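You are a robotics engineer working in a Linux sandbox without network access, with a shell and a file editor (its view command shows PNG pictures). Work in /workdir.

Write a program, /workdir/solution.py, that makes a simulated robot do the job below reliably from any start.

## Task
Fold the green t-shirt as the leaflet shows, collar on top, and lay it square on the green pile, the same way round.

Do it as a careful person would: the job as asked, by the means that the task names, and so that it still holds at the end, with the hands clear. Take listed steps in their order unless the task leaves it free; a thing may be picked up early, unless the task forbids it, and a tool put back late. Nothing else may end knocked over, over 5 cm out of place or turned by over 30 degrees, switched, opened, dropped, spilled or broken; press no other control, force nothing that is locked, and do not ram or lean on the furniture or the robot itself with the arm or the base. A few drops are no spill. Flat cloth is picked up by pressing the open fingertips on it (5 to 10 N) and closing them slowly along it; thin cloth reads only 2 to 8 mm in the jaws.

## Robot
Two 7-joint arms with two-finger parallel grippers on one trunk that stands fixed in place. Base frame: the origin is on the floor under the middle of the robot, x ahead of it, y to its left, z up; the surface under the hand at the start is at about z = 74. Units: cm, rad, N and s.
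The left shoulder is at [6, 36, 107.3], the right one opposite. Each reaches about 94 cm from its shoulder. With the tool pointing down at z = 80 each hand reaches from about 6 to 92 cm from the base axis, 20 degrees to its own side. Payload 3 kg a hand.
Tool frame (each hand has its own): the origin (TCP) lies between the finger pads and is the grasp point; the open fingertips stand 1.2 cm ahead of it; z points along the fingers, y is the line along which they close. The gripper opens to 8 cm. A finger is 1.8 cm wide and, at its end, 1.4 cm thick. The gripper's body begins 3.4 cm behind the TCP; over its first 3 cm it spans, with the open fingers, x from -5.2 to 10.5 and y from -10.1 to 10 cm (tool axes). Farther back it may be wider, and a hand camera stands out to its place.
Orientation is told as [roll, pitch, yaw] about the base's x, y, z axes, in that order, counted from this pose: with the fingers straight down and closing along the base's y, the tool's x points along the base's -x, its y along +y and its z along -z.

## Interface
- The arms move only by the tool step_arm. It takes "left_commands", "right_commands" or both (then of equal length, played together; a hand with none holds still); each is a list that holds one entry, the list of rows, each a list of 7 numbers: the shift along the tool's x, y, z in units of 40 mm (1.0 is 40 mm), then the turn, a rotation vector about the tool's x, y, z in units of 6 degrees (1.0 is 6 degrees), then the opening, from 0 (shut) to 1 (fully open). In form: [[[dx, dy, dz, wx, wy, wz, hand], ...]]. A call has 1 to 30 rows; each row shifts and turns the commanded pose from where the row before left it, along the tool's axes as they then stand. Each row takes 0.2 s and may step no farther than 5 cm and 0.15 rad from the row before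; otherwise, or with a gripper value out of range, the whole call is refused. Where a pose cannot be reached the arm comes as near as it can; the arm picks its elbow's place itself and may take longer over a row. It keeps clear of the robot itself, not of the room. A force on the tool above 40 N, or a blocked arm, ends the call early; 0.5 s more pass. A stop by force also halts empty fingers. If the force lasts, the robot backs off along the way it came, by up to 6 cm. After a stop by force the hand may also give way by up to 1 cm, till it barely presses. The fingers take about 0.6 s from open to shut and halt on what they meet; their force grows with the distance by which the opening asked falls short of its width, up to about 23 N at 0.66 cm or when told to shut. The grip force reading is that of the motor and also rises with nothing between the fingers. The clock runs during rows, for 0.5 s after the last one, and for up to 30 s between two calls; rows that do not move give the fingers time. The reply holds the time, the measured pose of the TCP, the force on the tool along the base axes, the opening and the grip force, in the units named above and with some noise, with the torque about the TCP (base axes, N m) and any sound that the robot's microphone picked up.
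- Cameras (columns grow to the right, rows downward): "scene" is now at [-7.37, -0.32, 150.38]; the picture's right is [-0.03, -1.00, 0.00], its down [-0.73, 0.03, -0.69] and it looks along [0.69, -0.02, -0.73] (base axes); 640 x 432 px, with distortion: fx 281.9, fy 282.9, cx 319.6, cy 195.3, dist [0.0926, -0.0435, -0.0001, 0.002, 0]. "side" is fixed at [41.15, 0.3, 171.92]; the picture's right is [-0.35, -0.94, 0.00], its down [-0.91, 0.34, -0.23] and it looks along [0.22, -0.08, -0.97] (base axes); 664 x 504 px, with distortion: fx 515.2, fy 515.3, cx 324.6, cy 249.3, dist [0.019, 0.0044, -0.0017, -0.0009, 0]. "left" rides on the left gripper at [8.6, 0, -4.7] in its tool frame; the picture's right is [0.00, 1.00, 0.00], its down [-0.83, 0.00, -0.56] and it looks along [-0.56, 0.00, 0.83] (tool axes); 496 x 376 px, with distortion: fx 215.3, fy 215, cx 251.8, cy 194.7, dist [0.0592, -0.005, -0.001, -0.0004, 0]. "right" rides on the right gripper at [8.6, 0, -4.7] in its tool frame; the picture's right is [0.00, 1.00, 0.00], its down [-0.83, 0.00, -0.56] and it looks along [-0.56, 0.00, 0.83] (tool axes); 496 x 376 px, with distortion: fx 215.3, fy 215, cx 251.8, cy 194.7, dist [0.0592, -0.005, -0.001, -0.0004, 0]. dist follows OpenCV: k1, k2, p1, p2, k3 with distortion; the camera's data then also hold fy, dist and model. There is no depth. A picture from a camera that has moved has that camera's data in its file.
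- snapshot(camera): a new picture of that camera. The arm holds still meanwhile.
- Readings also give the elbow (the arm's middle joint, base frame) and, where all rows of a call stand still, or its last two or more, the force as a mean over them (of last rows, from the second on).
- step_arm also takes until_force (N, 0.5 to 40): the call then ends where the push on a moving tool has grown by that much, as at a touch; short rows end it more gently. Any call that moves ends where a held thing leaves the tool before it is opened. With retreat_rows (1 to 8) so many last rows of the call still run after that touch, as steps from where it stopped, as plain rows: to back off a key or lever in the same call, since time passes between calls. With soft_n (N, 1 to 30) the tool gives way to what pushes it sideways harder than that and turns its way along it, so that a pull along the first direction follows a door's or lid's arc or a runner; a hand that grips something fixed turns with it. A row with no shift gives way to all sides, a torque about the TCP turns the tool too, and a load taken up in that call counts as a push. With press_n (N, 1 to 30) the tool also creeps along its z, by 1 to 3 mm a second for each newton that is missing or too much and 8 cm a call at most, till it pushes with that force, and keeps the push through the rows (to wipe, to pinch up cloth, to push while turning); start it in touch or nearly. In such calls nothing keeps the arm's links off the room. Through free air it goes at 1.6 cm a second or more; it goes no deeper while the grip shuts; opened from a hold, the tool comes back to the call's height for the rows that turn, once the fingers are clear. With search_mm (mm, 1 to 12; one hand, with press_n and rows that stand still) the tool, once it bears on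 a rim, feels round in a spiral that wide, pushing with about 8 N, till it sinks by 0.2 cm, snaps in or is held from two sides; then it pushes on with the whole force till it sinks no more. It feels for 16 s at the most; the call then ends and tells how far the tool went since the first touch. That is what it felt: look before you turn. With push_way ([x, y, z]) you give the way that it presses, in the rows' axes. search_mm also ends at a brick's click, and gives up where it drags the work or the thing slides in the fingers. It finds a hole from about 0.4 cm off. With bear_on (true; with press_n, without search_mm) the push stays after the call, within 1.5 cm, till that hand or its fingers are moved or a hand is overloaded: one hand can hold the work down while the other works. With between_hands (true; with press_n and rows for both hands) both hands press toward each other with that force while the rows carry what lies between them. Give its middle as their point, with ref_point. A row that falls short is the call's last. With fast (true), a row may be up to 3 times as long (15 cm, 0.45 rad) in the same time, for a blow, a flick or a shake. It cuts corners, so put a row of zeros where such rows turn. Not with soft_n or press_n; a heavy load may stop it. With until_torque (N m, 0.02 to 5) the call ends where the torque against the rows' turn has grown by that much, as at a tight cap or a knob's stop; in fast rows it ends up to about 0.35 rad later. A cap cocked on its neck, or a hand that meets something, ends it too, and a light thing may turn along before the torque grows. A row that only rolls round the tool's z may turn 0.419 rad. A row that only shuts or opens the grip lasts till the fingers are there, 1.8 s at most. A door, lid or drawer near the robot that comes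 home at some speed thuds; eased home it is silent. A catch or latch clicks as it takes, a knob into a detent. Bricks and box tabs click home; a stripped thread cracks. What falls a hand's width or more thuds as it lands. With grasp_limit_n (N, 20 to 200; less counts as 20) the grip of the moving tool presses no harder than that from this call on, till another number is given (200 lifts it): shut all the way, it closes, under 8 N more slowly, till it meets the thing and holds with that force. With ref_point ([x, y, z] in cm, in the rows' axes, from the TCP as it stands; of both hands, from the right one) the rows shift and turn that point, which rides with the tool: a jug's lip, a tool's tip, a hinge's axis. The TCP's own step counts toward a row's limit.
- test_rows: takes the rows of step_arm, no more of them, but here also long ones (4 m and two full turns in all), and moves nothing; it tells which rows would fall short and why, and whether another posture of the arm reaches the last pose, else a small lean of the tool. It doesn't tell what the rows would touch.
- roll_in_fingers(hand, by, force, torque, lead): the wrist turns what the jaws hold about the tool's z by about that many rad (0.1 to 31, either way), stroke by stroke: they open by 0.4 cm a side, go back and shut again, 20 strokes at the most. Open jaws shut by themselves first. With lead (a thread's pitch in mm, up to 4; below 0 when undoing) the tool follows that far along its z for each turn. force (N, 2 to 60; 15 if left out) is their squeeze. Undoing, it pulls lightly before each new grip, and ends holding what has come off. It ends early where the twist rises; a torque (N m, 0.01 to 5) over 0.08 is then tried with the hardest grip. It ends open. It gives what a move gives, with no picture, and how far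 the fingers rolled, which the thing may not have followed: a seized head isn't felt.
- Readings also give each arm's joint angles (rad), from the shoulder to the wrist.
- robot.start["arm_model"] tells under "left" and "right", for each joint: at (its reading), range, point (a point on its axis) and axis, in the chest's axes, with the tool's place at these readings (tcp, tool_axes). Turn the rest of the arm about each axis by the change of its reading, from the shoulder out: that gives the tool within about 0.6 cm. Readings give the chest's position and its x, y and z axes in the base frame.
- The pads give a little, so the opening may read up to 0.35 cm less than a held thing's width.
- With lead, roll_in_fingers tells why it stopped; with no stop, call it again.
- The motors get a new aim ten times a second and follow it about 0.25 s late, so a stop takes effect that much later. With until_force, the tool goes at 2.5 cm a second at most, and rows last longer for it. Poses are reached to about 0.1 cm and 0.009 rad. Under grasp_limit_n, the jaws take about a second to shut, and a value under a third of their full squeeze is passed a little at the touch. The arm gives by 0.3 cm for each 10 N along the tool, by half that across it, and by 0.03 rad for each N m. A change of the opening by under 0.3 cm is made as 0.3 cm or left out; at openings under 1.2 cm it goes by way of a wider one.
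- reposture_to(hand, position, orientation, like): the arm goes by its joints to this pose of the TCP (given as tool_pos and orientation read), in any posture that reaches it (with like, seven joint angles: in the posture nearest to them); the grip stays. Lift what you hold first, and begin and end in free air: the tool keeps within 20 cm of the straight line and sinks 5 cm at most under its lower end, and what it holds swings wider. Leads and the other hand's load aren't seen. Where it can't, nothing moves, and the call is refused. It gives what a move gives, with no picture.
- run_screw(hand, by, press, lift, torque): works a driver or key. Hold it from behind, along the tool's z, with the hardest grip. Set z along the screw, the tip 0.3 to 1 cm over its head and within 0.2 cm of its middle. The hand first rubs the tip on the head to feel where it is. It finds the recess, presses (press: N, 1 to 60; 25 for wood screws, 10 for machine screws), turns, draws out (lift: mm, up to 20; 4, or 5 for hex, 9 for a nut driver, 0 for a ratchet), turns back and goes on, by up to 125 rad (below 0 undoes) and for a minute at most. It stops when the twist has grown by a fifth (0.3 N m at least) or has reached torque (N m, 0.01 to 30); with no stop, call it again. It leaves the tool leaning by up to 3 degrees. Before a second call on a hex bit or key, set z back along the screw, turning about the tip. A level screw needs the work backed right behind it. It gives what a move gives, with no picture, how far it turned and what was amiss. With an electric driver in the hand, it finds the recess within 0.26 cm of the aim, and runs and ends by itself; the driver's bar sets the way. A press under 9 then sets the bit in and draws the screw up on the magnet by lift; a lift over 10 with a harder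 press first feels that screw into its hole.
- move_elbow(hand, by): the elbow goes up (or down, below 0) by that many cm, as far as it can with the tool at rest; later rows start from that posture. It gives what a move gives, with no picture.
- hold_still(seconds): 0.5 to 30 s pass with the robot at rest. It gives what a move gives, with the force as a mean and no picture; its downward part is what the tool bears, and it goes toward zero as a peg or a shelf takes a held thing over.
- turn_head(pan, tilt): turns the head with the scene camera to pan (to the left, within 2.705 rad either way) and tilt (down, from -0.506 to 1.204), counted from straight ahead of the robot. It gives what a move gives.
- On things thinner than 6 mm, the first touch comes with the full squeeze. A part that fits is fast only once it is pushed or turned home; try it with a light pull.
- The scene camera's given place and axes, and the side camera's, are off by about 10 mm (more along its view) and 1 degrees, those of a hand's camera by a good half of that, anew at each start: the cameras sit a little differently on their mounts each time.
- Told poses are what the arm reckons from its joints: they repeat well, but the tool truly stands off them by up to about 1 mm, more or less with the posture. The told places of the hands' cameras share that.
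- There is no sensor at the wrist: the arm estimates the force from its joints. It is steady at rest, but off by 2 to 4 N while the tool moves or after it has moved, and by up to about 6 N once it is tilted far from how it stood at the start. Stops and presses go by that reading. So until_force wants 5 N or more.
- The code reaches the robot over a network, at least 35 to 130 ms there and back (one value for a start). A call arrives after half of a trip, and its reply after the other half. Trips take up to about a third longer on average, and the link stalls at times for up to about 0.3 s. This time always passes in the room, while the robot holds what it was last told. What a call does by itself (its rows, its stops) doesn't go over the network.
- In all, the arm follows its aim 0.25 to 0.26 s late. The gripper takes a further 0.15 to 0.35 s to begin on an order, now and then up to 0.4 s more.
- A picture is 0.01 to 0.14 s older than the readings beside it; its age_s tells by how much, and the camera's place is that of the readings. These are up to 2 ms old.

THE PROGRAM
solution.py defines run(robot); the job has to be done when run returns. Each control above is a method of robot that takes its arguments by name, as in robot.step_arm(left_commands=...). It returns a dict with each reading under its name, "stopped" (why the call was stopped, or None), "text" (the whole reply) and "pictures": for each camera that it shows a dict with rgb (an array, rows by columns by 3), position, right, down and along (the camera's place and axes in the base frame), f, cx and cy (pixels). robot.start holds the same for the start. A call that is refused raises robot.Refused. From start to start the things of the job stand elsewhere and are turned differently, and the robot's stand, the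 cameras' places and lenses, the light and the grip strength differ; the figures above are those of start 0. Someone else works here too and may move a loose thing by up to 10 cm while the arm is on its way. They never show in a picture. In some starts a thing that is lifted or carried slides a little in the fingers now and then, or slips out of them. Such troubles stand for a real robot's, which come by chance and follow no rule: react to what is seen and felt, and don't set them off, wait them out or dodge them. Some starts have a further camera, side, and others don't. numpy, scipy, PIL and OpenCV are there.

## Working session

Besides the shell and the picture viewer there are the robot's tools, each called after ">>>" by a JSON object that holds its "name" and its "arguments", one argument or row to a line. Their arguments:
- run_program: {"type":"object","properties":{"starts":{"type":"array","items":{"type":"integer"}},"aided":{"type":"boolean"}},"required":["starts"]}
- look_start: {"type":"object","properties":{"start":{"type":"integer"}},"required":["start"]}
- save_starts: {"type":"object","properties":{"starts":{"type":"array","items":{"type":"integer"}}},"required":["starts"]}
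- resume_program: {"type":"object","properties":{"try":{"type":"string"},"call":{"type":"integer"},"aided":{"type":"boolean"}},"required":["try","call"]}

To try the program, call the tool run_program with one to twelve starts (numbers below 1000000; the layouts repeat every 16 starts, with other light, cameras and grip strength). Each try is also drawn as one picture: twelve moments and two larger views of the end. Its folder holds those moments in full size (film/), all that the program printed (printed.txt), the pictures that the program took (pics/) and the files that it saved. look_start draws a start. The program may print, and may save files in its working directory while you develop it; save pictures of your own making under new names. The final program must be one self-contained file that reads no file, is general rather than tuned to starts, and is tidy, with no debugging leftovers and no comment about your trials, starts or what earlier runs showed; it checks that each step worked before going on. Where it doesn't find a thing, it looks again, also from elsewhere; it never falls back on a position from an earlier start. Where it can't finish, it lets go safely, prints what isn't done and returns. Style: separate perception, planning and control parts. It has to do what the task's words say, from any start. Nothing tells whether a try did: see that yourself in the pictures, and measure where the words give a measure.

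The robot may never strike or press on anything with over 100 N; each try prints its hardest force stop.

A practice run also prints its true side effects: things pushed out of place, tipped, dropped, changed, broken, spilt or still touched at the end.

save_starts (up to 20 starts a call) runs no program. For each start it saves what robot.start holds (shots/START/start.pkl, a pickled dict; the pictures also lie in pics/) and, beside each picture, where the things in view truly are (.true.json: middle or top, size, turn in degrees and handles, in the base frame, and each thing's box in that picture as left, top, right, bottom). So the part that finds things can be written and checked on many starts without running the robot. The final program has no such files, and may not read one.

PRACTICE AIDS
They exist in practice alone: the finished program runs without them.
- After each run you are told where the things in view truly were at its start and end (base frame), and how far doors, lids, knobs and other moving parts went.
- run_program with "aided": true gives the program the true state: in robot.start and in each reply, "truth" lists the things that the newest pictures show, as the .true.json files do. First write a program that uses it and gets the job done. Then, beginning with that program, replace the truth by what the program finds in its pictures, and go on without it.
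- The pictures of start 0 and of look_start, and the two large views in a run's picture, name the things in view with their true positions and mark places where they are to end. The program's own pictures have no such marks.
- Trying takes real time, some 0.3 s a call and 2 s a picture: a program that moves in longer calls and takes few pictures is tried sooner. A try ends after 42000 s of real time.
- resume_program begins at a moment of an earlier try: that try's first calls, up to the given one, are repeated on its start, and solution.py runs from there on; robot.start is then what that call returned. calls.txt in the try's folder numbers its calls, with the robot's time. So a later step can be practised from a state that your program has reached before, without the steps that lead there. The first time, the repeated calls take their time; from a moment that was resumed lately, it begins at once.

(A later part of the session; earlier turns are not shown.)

View /tmp/a.png

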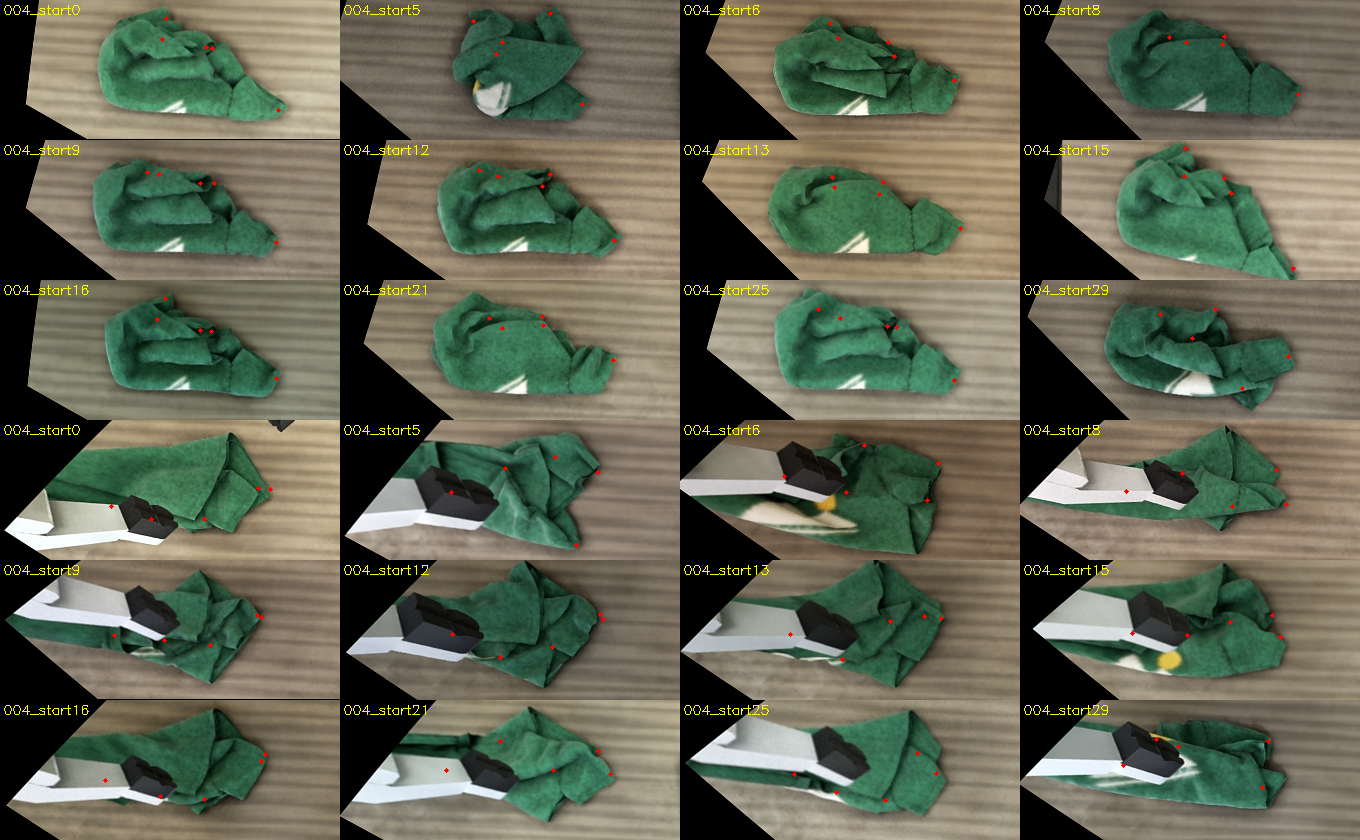

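View /tmp/b.png

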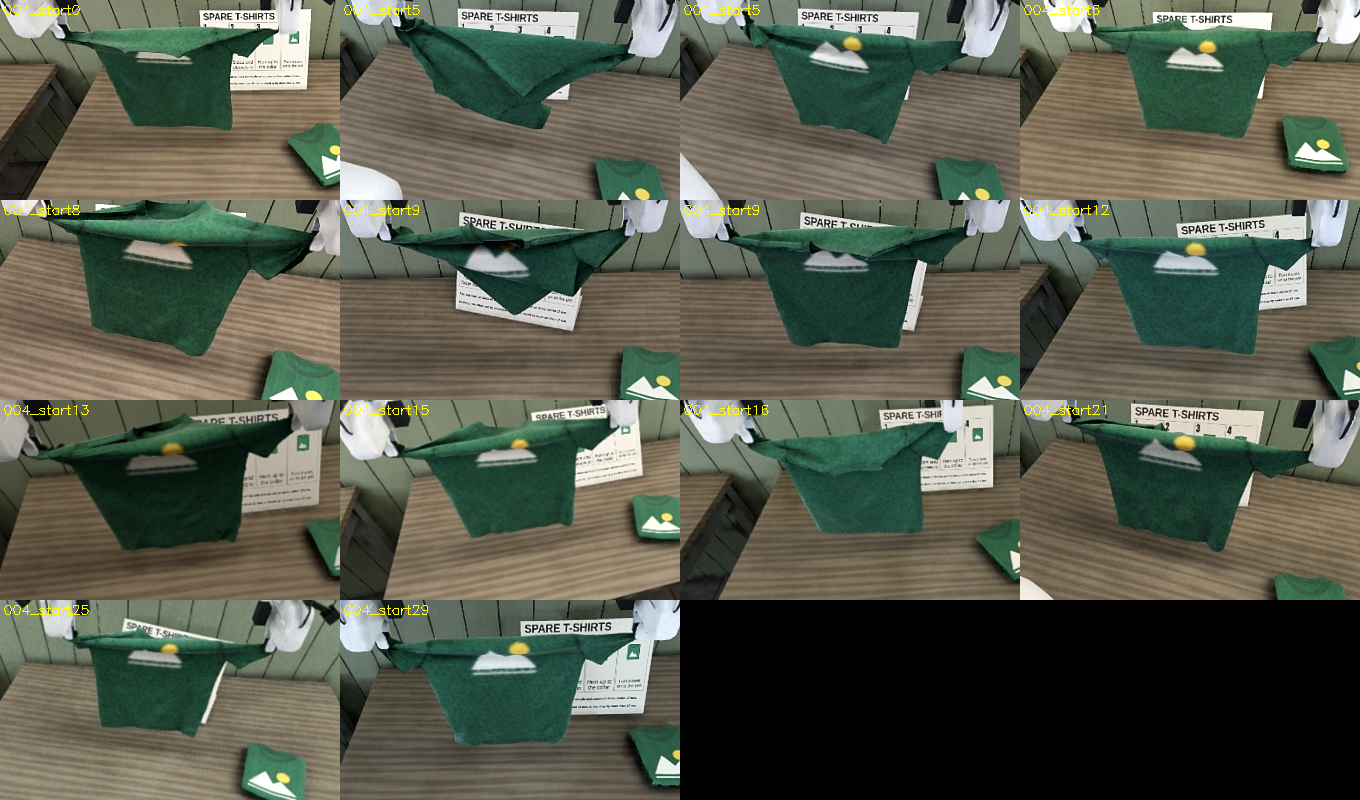

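```bash
cd /workdir; ls; ls dev runs; cat dev/ctl.py
```

```text
dev
pics
runs
shots
solution.py
start0
dev:
ctl.py
devlog.py
e1.py
e10.py
e2.py
e3.py
e4.py
e5.py
e6.py
e6lib.py
e7.py
e8.py
e9.py
exlib.py
fake.py
kin0.py
lib.py
lib0.py
per.py
per2.py
show.py
t.py
viz.py

runs:
002_start0
003_start6
003_start8
003_start9
004_start0
004_start12
004_start13
004_start15
004_start16
004_start21
004_start25
004_start29
004_start5
004_start6
004_start8
004_start9
005_start0
006_start0
007_start0
008_start0
009_start0
010_start0
011_start1
011_start10
011_start11
011_start14
011_start2
011_start21
011_start25
011_start29
011_start3
011_start31
011_start4
011_start7
import time, pickle, itertools
import numpy as np, cv2
from scipy.spatial.transform import Rotation

HANDS = ('left', 'right')
SHOULDER = {'left': np.array([6.0, 36.0, 107.3]), 'right': np.array([6.0, -36.0, 107.3])}
YAW_RANGE = {'left': (-3.4, 1.8), 'right': (-1.8, 3.4)}
DOWN = np.diag([-1.0, 1.0, -1.0])
TIP = 1.2

def unit(v):
    v = np.asarray(v, float)
    return v / max(np.linalg.norm(v), 1e-9)
def heading(v): return float(np.arctan2(v[1], v[0]))
def along(a): return np.array([np.cos(a), np.sin(a)])
def across(v): return np.array([-v[1], v[0]])
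def wrap(a): return (a + np.pi) % (2 * np.pi) - np.pi
def at(xy, z): return np.array([xy[0], xy[1], z], float)
def other(hand): return 'right' if hand == 'left' else 'left'
def bearing(hand, p): return heading(np.asarray(p)[:2] - SHOULDER[hand][:2])

def spin(vector): return cv2.Rodrigues(np.array(vector, float))[0]
def tool_axes(yaw, lean):
    return spin([lean[1], -lean[0], 0]) @ spin([0, 0, yaw]) @ DOWN

def wrist_span(hand, p, lean):
    z = tool_axes(0, lean)[:, 2]
    flange = np.asarray(p) - 21.0 * z - SHOULDER[hand]
    out = at(unit(flange[:2]), 0)
    return float(np.linalg.norm(flange - 8.8 * unit(out - (out @ z) * z)))

def needed_lean(hand, p, way=None, most=1.2):
    out = along(bearing(hand, p))
    way = out if way is None else way * np.sign(way @ out + 1e-9)
    span = wrist_span(hand, p, (0, 0))
    if 24.5 <= span <= 69.5:
        return np.zeros(2)
    sign = 1 if span > 40 else -1
    for t in np.arange(0.02, most, 0.02):
        if 24.5 <= wrist_span(hand, p, sign * t * way) <= 69.5:
            break
    return sign * t * way

class Pose:
    def __init__(self, p=None, yaw=None, grip=None, lean=None):
        self.p, self.yaw, self.grip, self.lean = p, yaw, grip, lean

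class Arms:
    def __init__(self, robot):
        self.robot, self.reading = robot, robot.start
        self.aim = {}
        for hand in HANDS:
            self._sync(hand)
            self.aim[hand][6] = 0.0 if self.reading[hand + '_grip_force'] > 5 else self.width(hand) / 8
    def position(self, hand): return np.array(self.reading[hand + '_tool_pos'], float)
    def width(self, hand): return float(self.reading[hand + '_gripper_width'])
    def yaw(self, hand): return float(self.aim[hand][3])
    def _sync(self, hand):
        axes = Rotation.from_euler('xyz', self.reading[hand + '_orientation']).as_matrix() @ DOWN
        z = axes[:, 2]
        lean = unit(z[:2]) * np.arccos(np.clip(-z[2], -1, 1))
        yaw = heading((tool_axes(0, lean) @ DOWN).T @ axes @ DOWN[:, 0])
        p = self.position(hand)
        middle = bearing(hand, p) + np.mean(YAW_RANGE[hand])
        grip = self.aim[hand][6] if hand in self.aim else 1.0
        self.aim[hand] = np.r_[p, middle + wrap(yaw - middle), lean, grip]
    def yaws(self, hand, p, yaw, period=np.pi):
        low, high = np.array(YAW_RANGE[hand]) + bearing(hand, p)
        options = [yaw + k * period for k in range(-4, 5) if low <= yaw + k * period <= high]
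        return sorted(options, key=lambda a: abs(a - self.yaw(hand)))
    def _knots(self, hand, poses):
        knots = [self.aim[hand]]
        for q in poses:
            last = knots[-1]
            p = last[:3] if q.p is None else np.asarray(q.p, float)
            lean = q.lean if q.lean is not None else last[4:6] if q.p is None else needed_lean(hand, p)
            knots.append(np.r_[p, last[3] if q.yaw is None else q.yaw, lean, last[6] if q.grip is None else q.grip])
        return np.array(knots)
    def _sample(self, ways, speed, ease):
        knots = {h: self._knots(h, w if isinstance(w, list) else [w]) for h, w in ways.items()}
        steps = np.array([np.diff(k, axis=0) for k in knots.values()])
        turn = np.abs(steps[..., 3]) + np.linalg.norm(steps[..., 4:6], axis=-1)
        spans = np.maximum(np.linalg.norm(steps[..., :3], axis=-1) / (0.2 * speed), turn / (0.36 if speed > 24 else 0.14))
        marks = np.r_[0, np.cumsum(np.maximum(spans.max(0), 1e-3))]
        n = int(np.ceil(marks[-1] + (1.0 if ease else 0.0)))
        pace = np.ones(n)
        if ease: pace[[0, -1]] = 0.5
        ticks = np.cumsum(pace) / pace.sum() * marks[-1]
        return {h: np.stack([np.interp(ticks, marks, c) for c in k.T], 1) for h, k in knots.items()}
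    def _rows(self, hand, states):
        rows, last = [], self.aim[hand]
        for s in states:
            a, b = tool_axes(last[3], last[4:6]), tool_axes(s[3], s[4:6])
            turn = Rotation.from_matrix(a.T @ b).as_rotvec()
            rows.append([float(v) for v in np.r_[a.T @ (s[:3] - last[:3]) / 4, turn / np.radians(6), np.clip(s[6], 0, 1)]])
            last = s
        return rows
    def _play(self, states, **options):
        total = len(next(iter(states.values())))
        for i in range(0, total, 30):
            rows = {h + '_commands': [self._rows(h, s[i:i + 30])] for h, s in states.items()}
            self.reading = self.robot.step_arm(**rows, **options)
            stopped = self.reading['stopped'] or ('out of reach' in self.reading['text'] and 'out of reach') or None
            for h, s in states.items():
                self.aim[h] = s[i:i + 30][-1].copy()
                if stopped or 'press_n' in options or np.linalg.norm(self.aim[h][:3] - self.position(h)) > 1.0:
                    self._sync(h)
            if stopped:
                return stopped
        return None
    def move(self, ways, speed=40.0, ease=True, **options):
        if speed > 24: options['fast'] = True
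        return self._play(self._sample(ways, speed, ease), **options)
    def grip(self, hands, *openings, **options):
        return self._play({h: np.array([np.r_[self.aim[h][:6], g] for g in openings]) for h in hands}, **options)
```

```bash
cd /workdir/dev; cat per.py per2.py
```

```text
from scipy.optimize import least_squares

class View:
    def __init__(self, picture, camera, mount=None):
        self.rgb, self.camera, self.lens = picture['rgb'], camera, picture
        self.told_axes = np.array([picture['right'], picture['down'], picture['along']], float).T
        self.told_place = np.array(picture['position'], float)
        self.remount(np.zeros(6) if mount is None else mount)
    def remount(self, mount):
        self.place = self.told_place + self.told_axes @ mount[:3]
        self.axes = self.told_axes @ cv2.Rodrigues(np.array(mount[3:], float))[0]
    def project(self, points):
        q = (np.asarray(points, float) - self.place) @ self.axes
        depth = np.maximum(q[..., 2], 1e-3)
        x, y = q[..., 0] / depth, q[..., 1] / depth
        k1, k2, p1, p2, k3 = self.lens['dist']
        r2 = x * x + y * y
        outside = r2 > 2.6
        r2 = np.minimum(r2, 2.6)
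        gain = 1 + r2 * (k1 + r2 * (k2 + r2 * k3))
        u = self.lens['f'] * (x * gain + 2 * p1 * x * y + p2 * (r2 + 2 * x * x)) + self.lens['cx']
        v = self.lens['fy'] * (y * gain + 2 * p2 * x * y + p1 * (r2 + 2 * y * y)) + self.lens['cy']
        return np.clip(np.stack([np.where(outside, -1e3, u), v], -1), -1e4, 1e4)
    def sample(self, points):
        uv = self.project(points).astype(np.float32)
        height, width = self.rgb.shape[:2]
        seen = (uv[..., 0] > 1) & (uv[..., 0] < width - 2) & (uv[..., 1] > 1) & (uv[..., 1] < height - 2)
        return cv2.remap(np.ascontiguousarray(self.rgb), uv[..., 0], uv[..., 1], cv2.INTER_LINEAR).astype(np.float32), seen

class Chart:
    """A view resampled on a plane; cell (row, col) lies at origin + (row, col) * cell in the plane's axes."""
    def __init__(self, view, low, high, z=None, cell=0.25, frame=None):
        self.origin, self.cell = np.array(low, float), cell
        a, b = np.meshgrid(np.arange(low[0], high[0], cell), np.arange(low[1], high[1], cell), indexing='ij')
        self.xy = np.stack([a, b], -1)
        points = np.stack([a, b, np.full_like(a, z)], -1) if frame is None else frame[0] + self.xy @ frame[1:]
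        self.rgb, self.seen = view.sample(points)
        red, green, blue = np.moveaxis(cv2.GaussianBlur(self.rgb, (0, 0), 0.6), -1, 0)
        self.greenness = (green - red) / (green + red + 8)
        self.green = (self.greenness > 0.17) & (green > blue * 0.98) & self.seen
    def cells(self, xy):
        return np.clip(np.round((np.asarray(xy) - self.origin) / self.cell).astype(int), 0, np.array(self.seen.shape) - 1)

def disc(radius):
    return cv2.getStructuringElement(cv2.MORPH_ELLIPSE, (2 * radius + 1, 2 * radius + 1))
def blobs(mask, least=1):
    count, labels, stats, _ = cv2.connectedComponentsWithStats(mask.astype(np.uint8), connectivity=4)
    order = 1 + np.argsort(-stats[1:, cv2.CC_STAT_AREA])
    return [labels == k for k in order if stats[k, cv2.CC_STAT_AREA] >= least]
def hull(mask):
    out = np.zeros(mask.shape, np.uint8)
    cv2.fillConvexPoly(out, cv2.convexHull(cv2.findNonZero(mask.astype(np.uint8))), 1)
    return out > 0
def grow(mask, cells):
    operation = cv2.dilate if cells > 0 else cv2.erode
    return operation(mask.astype(np.uint8), disc(abs(int(cells)))) > 0
def filled(mask):
    out = np.zeros(mask.shape, np.uint8)
    cv2.drawContours(out, cv2.findContours(mask.astype(np.uint8), cv2.RETR_EXTERNAL, cv2.CHAIN_APPROX_SIMPLE)[0], -1, 1, -1)
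    return out > 0

def print_marks(view, near, z):
    """Three marks of the print on the pile (the sun and the two ends of the white part), or None."""
    chart = Chart(view, near - 20, near + 20, z, 0.2)
    red, green, blue = np.moveaxis(chart.rgb, -1, 0)
    yellow = (red - blue > 0.42 * red) & (red > 0.9 * green) & (green > 0.68 * red) & (red > 90) & chart.seen
    body = filled(grow(grow(chart.green, 3), -3))
    for sun in blobs(yellow & body, 4 / 0.04):
        middle = chart.xy[sun].mean(0)
        close = np.linalg.norm(chart.xy - middle, axis=-1) < 14.5
        base = np.median(red[chart.green & close])
        top = np.percentile(red[sun], 60)
        bright = (red > (base + top) / 2) & close & grow(body, -1) & ~grow(sun, 2)
        parts = [b for b in blobs(bright, 3 / 0.04)]
        if not parts or not 6 < sun.sum() * 0.04 < 20:
            continue
        white = np.any(parts, axis=0)
        if not 40 < white.sum() * 0.04 < 110 or not chart.seen[grow(white | sun, 4)].all():
            continue
        weight = np.clip((red - base) / (np.median(red[white]) - base) * 2 - 0.5, 0, 1) * grow(white, 2) * ~grow(sun, 2)
        xy, w = chart.xy[weight > 0], weight[weight > 0]
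        centre = np.average(xy, 0, w)
        spread, axes = np.linalg.eigh(np.cov(xy.T, aweights=w))
        arm = axes[:, 1] * np.sqrt(spread[1]) * np.sign(across(middle - centre) @ axes[:, 1])
        return np.array([middle, centre + arm, centre - arm]), white.sum() * 0.04
    return None

def calibrate(views, near, top):
    """Fits each camera's mount error and the pile's height so that all views agree on the print."""
    names = sorted({v.camera for v in views})
    mounts = {n: np.zeros(6) for n in names}
    for _ in range(2):
        found = [(v, print_marks(v, near, top)) for v in views]
        found = [(v, m) for v, m in found if m is not None]
        usual = np.median([m[1] for _, m in found])
        found = [(v, m[0]) for v, m in found if abs(m[1] / usual - 1) < 0.2]
        pixels = [v.project(np.c_[m, np.full(3, top)]) for v, m in found]
        scale = np.concatenate([np.repeat([1.0, 0.017] if n == 'scene' else [0.55, 0.01], 3) for n in names])
        def misfit(x):
            marks = np.c_[x[:6].reshape(3, 2), np.full(3, x[6])]
            out = [x[7:], [(x[6] - top) / 2]]
            for (v, _), uv in zip(found, pixels):
                k = 6 * names.index(v.camera)
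                v.remount(x[7 + k:13 + k] * scale[k:k + 6])
                error = v.project(marks) - uv
                shift = error.mean(0)
                out += [shift / 0.5, (error - shift).ravel() / 0.35]
            return np.concatenate(out)
        first = np.r_[np.mean([m for _, m in found], 0).ravel(), top, np.zeros(len(scale))]
        fit = least_squares(misfit, first, loss='soft_l1', f_scale=2.0, max_nfev=12)
        top, near = fit.x[6], fit.x[:6].reshape(3, 2).mean(0)
        mounts = {n: (fit.x[7:] * scale)[6 * i:6 * i + 6] for i, n in enumerate(names)}
        for v in views:
            v.remount(mounts[v.camera])
    return mounts, fit.x[:6].reshape(3, 2), top, np.sqrt(np.mean(fit.fun[len(scale) + 1:] ** 2)), [v.camera for v, _ in found]

def rim(chart, mask):
    outline = max(cv2.findContours(mask.astype(np.uint8), cv2.RETR_EXTERNAL, cv2.CHAIN_APPROX_NONE)[0], key=len)[:, 0]
    return chart.xy[outline[:, 1], outline[:, 0]]

def fit_line(x, y):
    """Slope, offset and scatter of the line that most of the points follow."""
    weight = np.ones(len(x))
    for _ in range(5):
        line = np.polyfit(x, y, 1, w=weight)
        miss = y - np.polyval(line, x)
        weight = 1 / np.sqrt(1 + (miss / 0.3) ** 2)
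    return line, float(np.percentile(np.abs(miss), 90))

class Shape:
    """An outline with one square end and two straight sides; u runs from that end, v across."""
    def __init__(self, points, origin, axis, straight):
        self.points, self.origin, self.axis = points, np.array(origin, float), unit(axis)
        u, v = self.local(points).T
        self.origin += self.axis * np.percentile(u[np.abs(v) < 6], 15)
        for _ in range(4):
            u, v = self.local(points).T
            body = (u > straight[0]) & (u < straight[1])
            fits = {s: fit_line(u[body & (v * s > 0)], v[body & (v * s > 0)]) for s in (1, -1)}
            self.sides = {s: f[0] for s, f in fits.items()}
            self.width = float(np.polyval(self.sides[1] - self.sides[-1], np.mean(straight)))
            end = (u < 6) & (np.abs(v) < self.width / 2 - 2.5)
            self.end, scatter = fit_line(v[end], u[end])
            self.scatter = max(scatter, fits[1][1], fits[-1][1])
            slope, offset = (self.sides[1] + self.sides[-1]) / 2
            self.origin = self.world(self.end[1], offset)
            self.axis = along(heading(self.axis) + np.arctan(slope))
        self.u, self.v = self.local(points).T
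        self.length = float(self.u[np.abs(self.v) < 8].max())
    def local(self, points):
        return (np.asarray(points) - self.origin) @ np.array([self.axis, across(self.axis)]).T
    def world(self, u, v):
        return self.origin + u * self.axis + v * across(self.axis)
    def side(self, s, u):
        """v of the outline on side s at u."""
        near = (np.abs(self.u - u) < 0.9) & (self.v * s > 0)
        return s * float(np.percentile(self.v[near] * s, 80))
    def foot(self, v):
        """u of the square end at v."""
        return float(np.percentile(self.u[(np.abs(self.v - v) < 0.9) & (self.u < 12)], 20))
    def outermost(self, s, start):
        """(u, v) of the outline's widest bulge on side s beyond u = start."""
        reach = np.where(self.u > start, self.v * s, -99)
        best = reach > reach.max() - 1.2
        return float(np.median(self.u[best])), s * float(np.median(reach[best]))

CAMERA_PLACE = np.array([8.6, 0.0, -4.7])
CAMERA_AXES = np.array([[0, 1, 0], [-0.83, 0, -0.56], [-0.56, 0, 0.83]]).T
def in_reach(hand, p, lean=(0, 0), yaw=None):
    low, high = np.array(YAW_RANGE[hand]) + bearing(hand, p)
    return 25 <= wrist_span(hand, p, lean) <= 69.5 and (yaw is None or low <= yaw <= high)
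def calibration_poses(hand, target, height, count=4):
    """Poses that show the target from well-spread sides and in well-spread parts of the picture."""
    poses, traits = [], []
    for dx, dy, tilt in itertools.product(range(-36, 25, 10), range(-35, 36, 10), (-0.25, 0.25)):
        p = at(target[:2] + [dx, dy], height)
        if p[0] < 28:
            continue
        for yaw in bearing(hand, p) + np.linspace(*(0.75 * np.array(YAW_RANGE[hand])), 8):
            lean = tilt * along(yaw)
            axes = tool_axes(yaw, lean)
            x, y, depth = (target - p - axes @ CAMERA_PLACE) @ axes @ CAMERA_AXES
            if 25 < depth < 46 and abs(x) < 0.5 * depth and -0.35 * depth < y < 0.08 * depth and in_reach(hand, p, lean):
                poses.append(Pose(p, yaw, 1.0, lean))
                traits.append([*along(yaw), 1.5 * x / depth, 2 * y / depth])
    traits = np.array(traits)
    chosen = [int(np.argmax(np.linalg.norm(traits - traits.mean(0), axis=1)))]
    while len(chosen) < count:
        chosen.append(int(np.argmax(np.linalg.norm(traits[:, None] - traits[chosen], axis=-1).min(1))))
    return sorted((poses[k] for k in chosen), key=lambda q: q.yaw * (-1 if hand == 'left' else 1))
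```

```bash
cd /workdir/dev; cat devlog.py exlib.py e6lib.py; echo ------; cat e6.py
```

```text
class Spy:
    """dev only: logs every call"""
    def __init__(s, robot):
        s._r=robot; s.start=robot.start; s.Refused=robot.Refused; s.t0=time.time(); s.n=0; s.f=open('log.txt','w'); s.truth=robot.start.get('truth'); s.pics=[]; s.tag=''; s.data={}
    def say(s,*a):
        print(*a,file=s.f); s.f.flush()
    def tee(s):
        for t in s.truth or []:
            if t['name']=='green t-shirt': s._tee=t
        return getattr(s,'_tee',None)
    def __getattr__(s,name):
        if name.startswith('_'): raise AttributeError(name)
        fn=getattr(s._r,name)
        def call(**kw):
            r=fn(**kw); s.n+=1
            if r.get('truth'): s.truth=r['truth']
            t=s.tee()
            if name=='snapshot':
                c=kw['camera']; p=dict(r['pictures'][c]); s.say(f'#{s.n} snap {c} [{s.tag}] pic{len(s.pics)}')
                p['png']=cv2.imencode('.png',np.ascontiguousarray(p.pop('rgb')[...,::-1]))[1]; p.update(cam=c,tag=s.tag,tee=t,n=s.n,truth=s.truth,reading=getattr(s,'_last',None)); s.pics.append(p)
                pickle.dump(s.pics,open('pics.pkl','wb'))
            elif 'left_tool_pos' in r:
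                s._last={k:v for k,v in r.items() if k not in('pictures','text','truth')}
                hs=[h for h in('left','right') if h+'_commands' in kw or kw.get('hand')==h]
                s.say(f"#{s.n} {time.time()-s.t0:.0f}s clk{r['clock']} [{s.tag}] {name if name!='step_arm' else ''} "+' '.join(f"{h[0].upper()}{np.round(r[h+'_tool_pos'],1).tolist()} F{r[h+'_contact_force']} w{r[h+'_gripper_width']}" for h in hs)+(f" STOP {r['stopped'][:90]}" if r['stopped'] else ''))
                extra=[l for l in r['text'].split('\n') if ':' not in l[:32] or 'sound' in l or 'short' in l]
                extra=[l for l in extra if 'joints allow' not in l and not l.startswith('stopped')]
                if extra: s.say('      TEXT',extra)
                if t: s.say('        T',t['own_corners'],t['neck'],t['top_z'],t['lies_open'])
            return r
        return call
import traceback
Z=74.0
PARK={'left':np.array([35,55,108.]),'right':np.array([35,-55,108.])}
def park(A,*hands): A.move({h:[Pose(at(A.position(h),max(95,A.position(h)[2]))),Pose(PARK[h],bearing(h,PARK[h])*0.5)] for h in hands},speed=60)
def look(S,A,h,c,tag,hgt=42,yaw=None):
    S.tag=tag
    yaw=bearing(h,c) if yaw is None else yaw
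    p=at(c-along(yaw)*3,Z+hgt-7)
    lean=-0.3*along(yaw)
    while wrist_span(h,p,lean)>69: p[:2]-=along(yaw); lean*=0.93
    while wrist_span(h,p,lean)<25: p[:2]+=along(yaw)
    w={h:[Pose(at(A.position(h),max(88,A.position(h)[2]))),Pose(p,yaw,1,lean)]}
    o=other(h)
    if np.linalg.norm(A.position(o)-PARK[o])>5: w[o]=[Pose(at(A.position(o)+unit(PARK[o]-A.position(o))*15,max(90,A.position(o)[2]))),Pose(PARK[o],bearing(o,PARK[o])*0.5)]
    A.move(w,speed=60); S.snapshot(camera=h)
def corners(S):
    t=S.tee(); return np.array(t['own_corners']+[t['neck']])
def pinch(S,A,spots,opening=3.0,z=75.25,shift=None,pics=False):
    """spots: hand->(xy, yaw)"""
    ways={}; down={}
    for h,(p,yaw) in spots.items():
        lean=needed_lean(h,at(p,Z+TIP),along(yaw),0.32)
        ways[h]=[Pose(at(A.position(h),max(84,A.position(h)[2]))),Pose(at(p,83),yaw,opening/8,lean),Pose(at(p,z+1.3),lean=lean)]
        down[h]=Pose(at(p,z),lean=lean)
    A.move(ways,speed=45); A.move(down,speed=3.5,ease=False)
    if pics:
        for h in spots: S.snapshot(camera=h)
    if shift is None: A.grip(list(spots),0)
    else: A.move({h:Pose(at(spots[h][0]+shift[h],z),grip=0,lean=down[h].lean) for h in spots},speed=2,ease=False); A.grip(list(spots),0)
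    if pics:
        for h in spots: S.snapshot(camera=h)
def let_go(A,hands,opening=3.0):
    A.grip(hands,opening/8)
    A.move({h:Pose(A.aim[h][:3]+[0,0,9],lean=A.aim[h][4:6]) for h in hands},speed=24)
def run(robot):
    S=Spy(robot)
    try: body(S,Arms(S))
    except Exception:
        S.say(traceback.format_exc()); print('EXC',traceback.format_exc()[-150:])
def arc(p,q,h,z1,n=8,z0=75.3):
    return [at(p+(q-p)*(1-np.cos(t))/2,z0+h*np.sin(t)+(z1-z0)*t/np.pi) for t in np.linspace(0,np.pi,n+1)[1:]]
def fold(S,A,h,p,q,yaw0,yaw1,z1,opening=2.6,hf=0.8,speed=16,z=75.25):
    p=np.array(p,float);q=np.array(q,float)
    pinch(S,A,{h:(p,yaw0)},opening,z=z)
    pts=arc(p,q,hf*np.linalg.norm(q-p)/2,z1)
    A.move({h:[Pose(w,yaw0+(yaw1-yaw0)*(i+1)/len(pts)) for i,w in enumerate(pts)]},speed=speed)
    S.snapshot(camera=h); let_go(A,[h])
M={}
def snap(S,h): return View(S.snapshot(camera=h)['pictures'][h],h,M.get(h))
def calib(S,A,pile):
    S.tag='cal'; views=[]
    for h in ('right','left'):
        for k,q in enumerate(calibration_poses(h,at(pile,78.2),106)):
            w={h:q}
            if k==0: w[other(h)]=Pose(PARK[other(h)],bearing(other(h),PARK[other(h)])*0.5)
            A.move(w,speed=65); views.append(snap(S,h))
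    r=calibrate(views,np.array(pile),78.2); M.update(r[0]); S.say('CAL',{k:np.round(v,4).tolist() for k,v in r[0].items()},r[1:])
def look2(S,A,h,c,tag,hgt=42):
    look(S,A,h,np.array(c),tag,hgt); p=dict(S.pics[-1]); p['rgb']=cv2.imdecode(p['png'],1)[...,::-1]; return View(p,h,M.get(h))
def shape(S,A,h,c,o,u,tag,straight=(3,20),hgt=42):
    v=look2(S,A,h,c,tag,hgt); ch=Chart(v,(28,-16),(82,45),74.6,0.2)
    s=Shape(rim(ch,blobs(ch.green)[0]),o,u,straight)
    S.say('SHAPE',tag,s.origin.round(2),s.axis.round(3),'w',round(s.width,2),'len',round(s.length,2),'sc',round(s.scatter,2),{k:[round(s.side(k,x),1) for x in np.arange(1,s.length-2,4)] for k in(1,-1)})
    return s
def press(S,A,spots,opening=3.0,z=75.25):
    ways={}; down={}
    for h,(p,yaw) in spots.items():
        lean=needed_lean(h,at(p,Z+TIP),along(yaw),0.32)
        ways[h]=[Pose(at(A.position(h),max(86,A.position(h)[2]))),Pose(at(p,86),yaw,opening/8,lean),Pose(at(p,z+3),lean=lean)]
        down[h]=Pose(at(p,z),lean=lean)
    A.move(ways,speed=45); A.move(down,speed=4.5,ease=False)
    A.grip(list(spots),0)
def side_fold(S,A,s,k,line,zs,tag):
    S.tag=tag
    h='left' if (k*across(s.axis))[1]>0 else 'right'; yaw=heading(-s.axis)
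    pts={h:(s.foot(k*13)+1.7,s.side(k,2)-k*0.7)}
    u,v=s.outermost(k,22); pts[other(h)]=(u,v-k*0.9)
    S.say('pts',pts)
    press(S,A,{g:(s.world(*p),yaw) for g,p in pts.items()})
    ways={}
    for g,(u,v) in pts.items():
        p,q=s.world(u,v),s.world(u,2*line-v)
        ways[g]=[Pose(w) for w in arc(p,q,0.8*np.linalg.norm(q-p)/2,76.1 if g==h else zs)]
    A.move(ways,speed=20); let_go(A,HANDS)

M.update({'left': np.array([0.1422, -0.3024, 0.2676, 0.0045, 0.0123, -0.0055]), 'right': np.array([-0.7015, 0.1599, -0.3351, -0.0067, -0.0089, -0.0007])})
PC=np.array([48.6,-24.8]); PA=along(np.radians(26))
def place(S,A,offs):
    """offs: hand->lateral offset (left +)"""
    hs=list(offs); turn=np.radians(26)
    S.tag='lift'
    A.move({h:[Pose(A.aim[h][:3]+[-3,0,7]),Pose(A.aim[h][:3]+[-14,0,22]),Pose(A.aim[h][:3]+[-14,0,31])] for h in hs},speed=23)
    def P(h,u,z): return at(PC+PA*u+across(PA)*offs[h],78.2+z)
    A.move({h:Pose(P(h,13.5,28),A.yaw(h)+turn) for h in hs},speed=23)
    S.tag='over'; snap(S,'scene')
    A.move({h:[Pose(P(h,13.5,22.5)),Pose(P(h,9,19)),Pose(P(h,-4.5,5.5)),Pose(P(h,-9.6,2.6))] for h in hs},speed=15)
    S.tag='laid'; snap(S,'scene')
    for h in hs: snap(S,h)
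    let_go(A,hs,3.6)
    look2(S,A,'left',PC,'placed',38); look2(S,A,'right',PC,'placed',38)
    A.move({'right':Pose([30,-50,84],0.9,1,0.35*along(0.9))},speed=45); S.tag='side'; snap(S,'right')
------
M={}
def snap(S,h): return View(S.snapshot(camera=h)['pictures'][h],h,M.get(h))
def calib(S,A,pile):
    S.tag='cal'; views=[]
    for h in ('right','left'):
        for k,q in enumerate(calibration_poses(h,at(pile,78.2),106)):
            w={h:q}
            if k==0: w[other(h)]=Pose(PARK[other(h)],bearing(other(h),PARK[other(h)])*0.5)
            A.move(w,speed=65); views.append(snap(S,h))
    r=calibrate(views,np.array(pile),78.2); M.update(r[0]); S.say('CAL',{k:np.round(v,4).tolist() for k,v in r[0].items()},r[1:])
def look2(S,A,h,c,tag,hgt=42):
    look(S,A,h,np.array(c),tag,hgt); p=dict(S.pics[-1]); p['rgb']=cv2.imdecode(p['png'],1)[...,::-1]; return View(p,h,M.get(h))
def shape(S,A,h,c,o,u,tag,straight=(3,20),hgt=42):
    v=look2(S,A,h,c,tag,hgt); ch=Chart(v,(28,-16),(82,45),74.6,0.2)
    s=Shape(rim(ch,blobs(ch.green)[0]),o,u,straight)
    S.say('SHAPE',tag,s.origin.round(2),s.axis.round(3),'w',round(s.width,2),'len',round(s.length,2),'sc',round(s.scatter,2),{k:[round(s.side(k,x),1) for x in np.arange(1,s.length-2,4)] for k in(1,-1)})
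    return s
def press(S,A,spots,opening=3.0,z=75.25):
    ways={}; down={}
    for h,(p,yaw) in spots.items():
        lean=needed_lean(h,at(p,Z+TIP),along(yaw),0.32)
        ways[h]=[Pose(at(A.position(h),max(86,A.position(h)[2]))),Pose(at(p,86),yaw,opening/8,lean),Pose(at(p,z+3),lean=lean)]
        down[h]=Pose(at(p,z),lean=lean)
    A.move(ways,speed=45); A.move(down,speed=4.5,ease=False)
    A.grip(list(spots),0)
def side_fold(S,A,s,k,line,zs,tag):
    S.tag=tag
    h='left' if (k*across(s.axis))[1]>0 else 'right'; yaw=heading(-s.axis)
    pts={h:(s.foot(k*13)+1.7,s.side(k,2)-k*0.7)}
    u,v=s.outermost(k,22); pts[other(h)]=(u,v-k*0.9)
    S.say('pts',pts)
    press(S,A,{g:(s.world(*p),yaw) for g,p in pts.items()})
    ways={}
    for g,(u,v) in pts.items():
        p,q=s.world(u,v),s.world(u,2*line-v)
        ways[g]=[Pose(w) for w in arc(p,q,0.8*np.linalg.norm(q-p)/2,76.1 if g==h else zs)]
    A.move(ways,speed=20); let_go(A,HANDS)
def body(S,A):
    calib(S,A,(48.6,-24.8)); c=(55,9.6)
    s=shape(S,A,'left',c,(76,10),(-1,0),'flat')
    side_fold(S,A,s,1,9.45,76.4,'foldR')
    s2=shape(S,A,'left',c,s.origin,s.axis,'foldR')
    side_fold(S,A,s2,-1,s2.width/2-18.9,77.2,'foldL')
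    s=shape(S,A,'left',c,s.origin,s.axis,'foldL',(3,32))
    S.tag='hem'; yaw=heading(-s.axis)
    pts={h:(s.foot(k*7)+0.8,s.side(k,2)-k*1.9) for h,k in zip(HANDS,(-1,1))}
    press(S,A,{h:(s.world(*pts[h]),yaw+k*np.pi/2) for h,k in zip(HANDS,(-1,1))},3.4,75.35)
    uf=s.length-22.6
    A.move({h:[Pose(w) for w in arc(s.world(u,v),s.world(2*uf-u,v),0.85*uf,78.0)] for h,(u,v) in pts.items()},speed=23)
    for h in HANDS: snap(S,h)
    let_go(A,HANDS)
    shape(S,A,'left',(45,9.6),s.world(uf,0),s.axis,'hem',(3,17),34)
```

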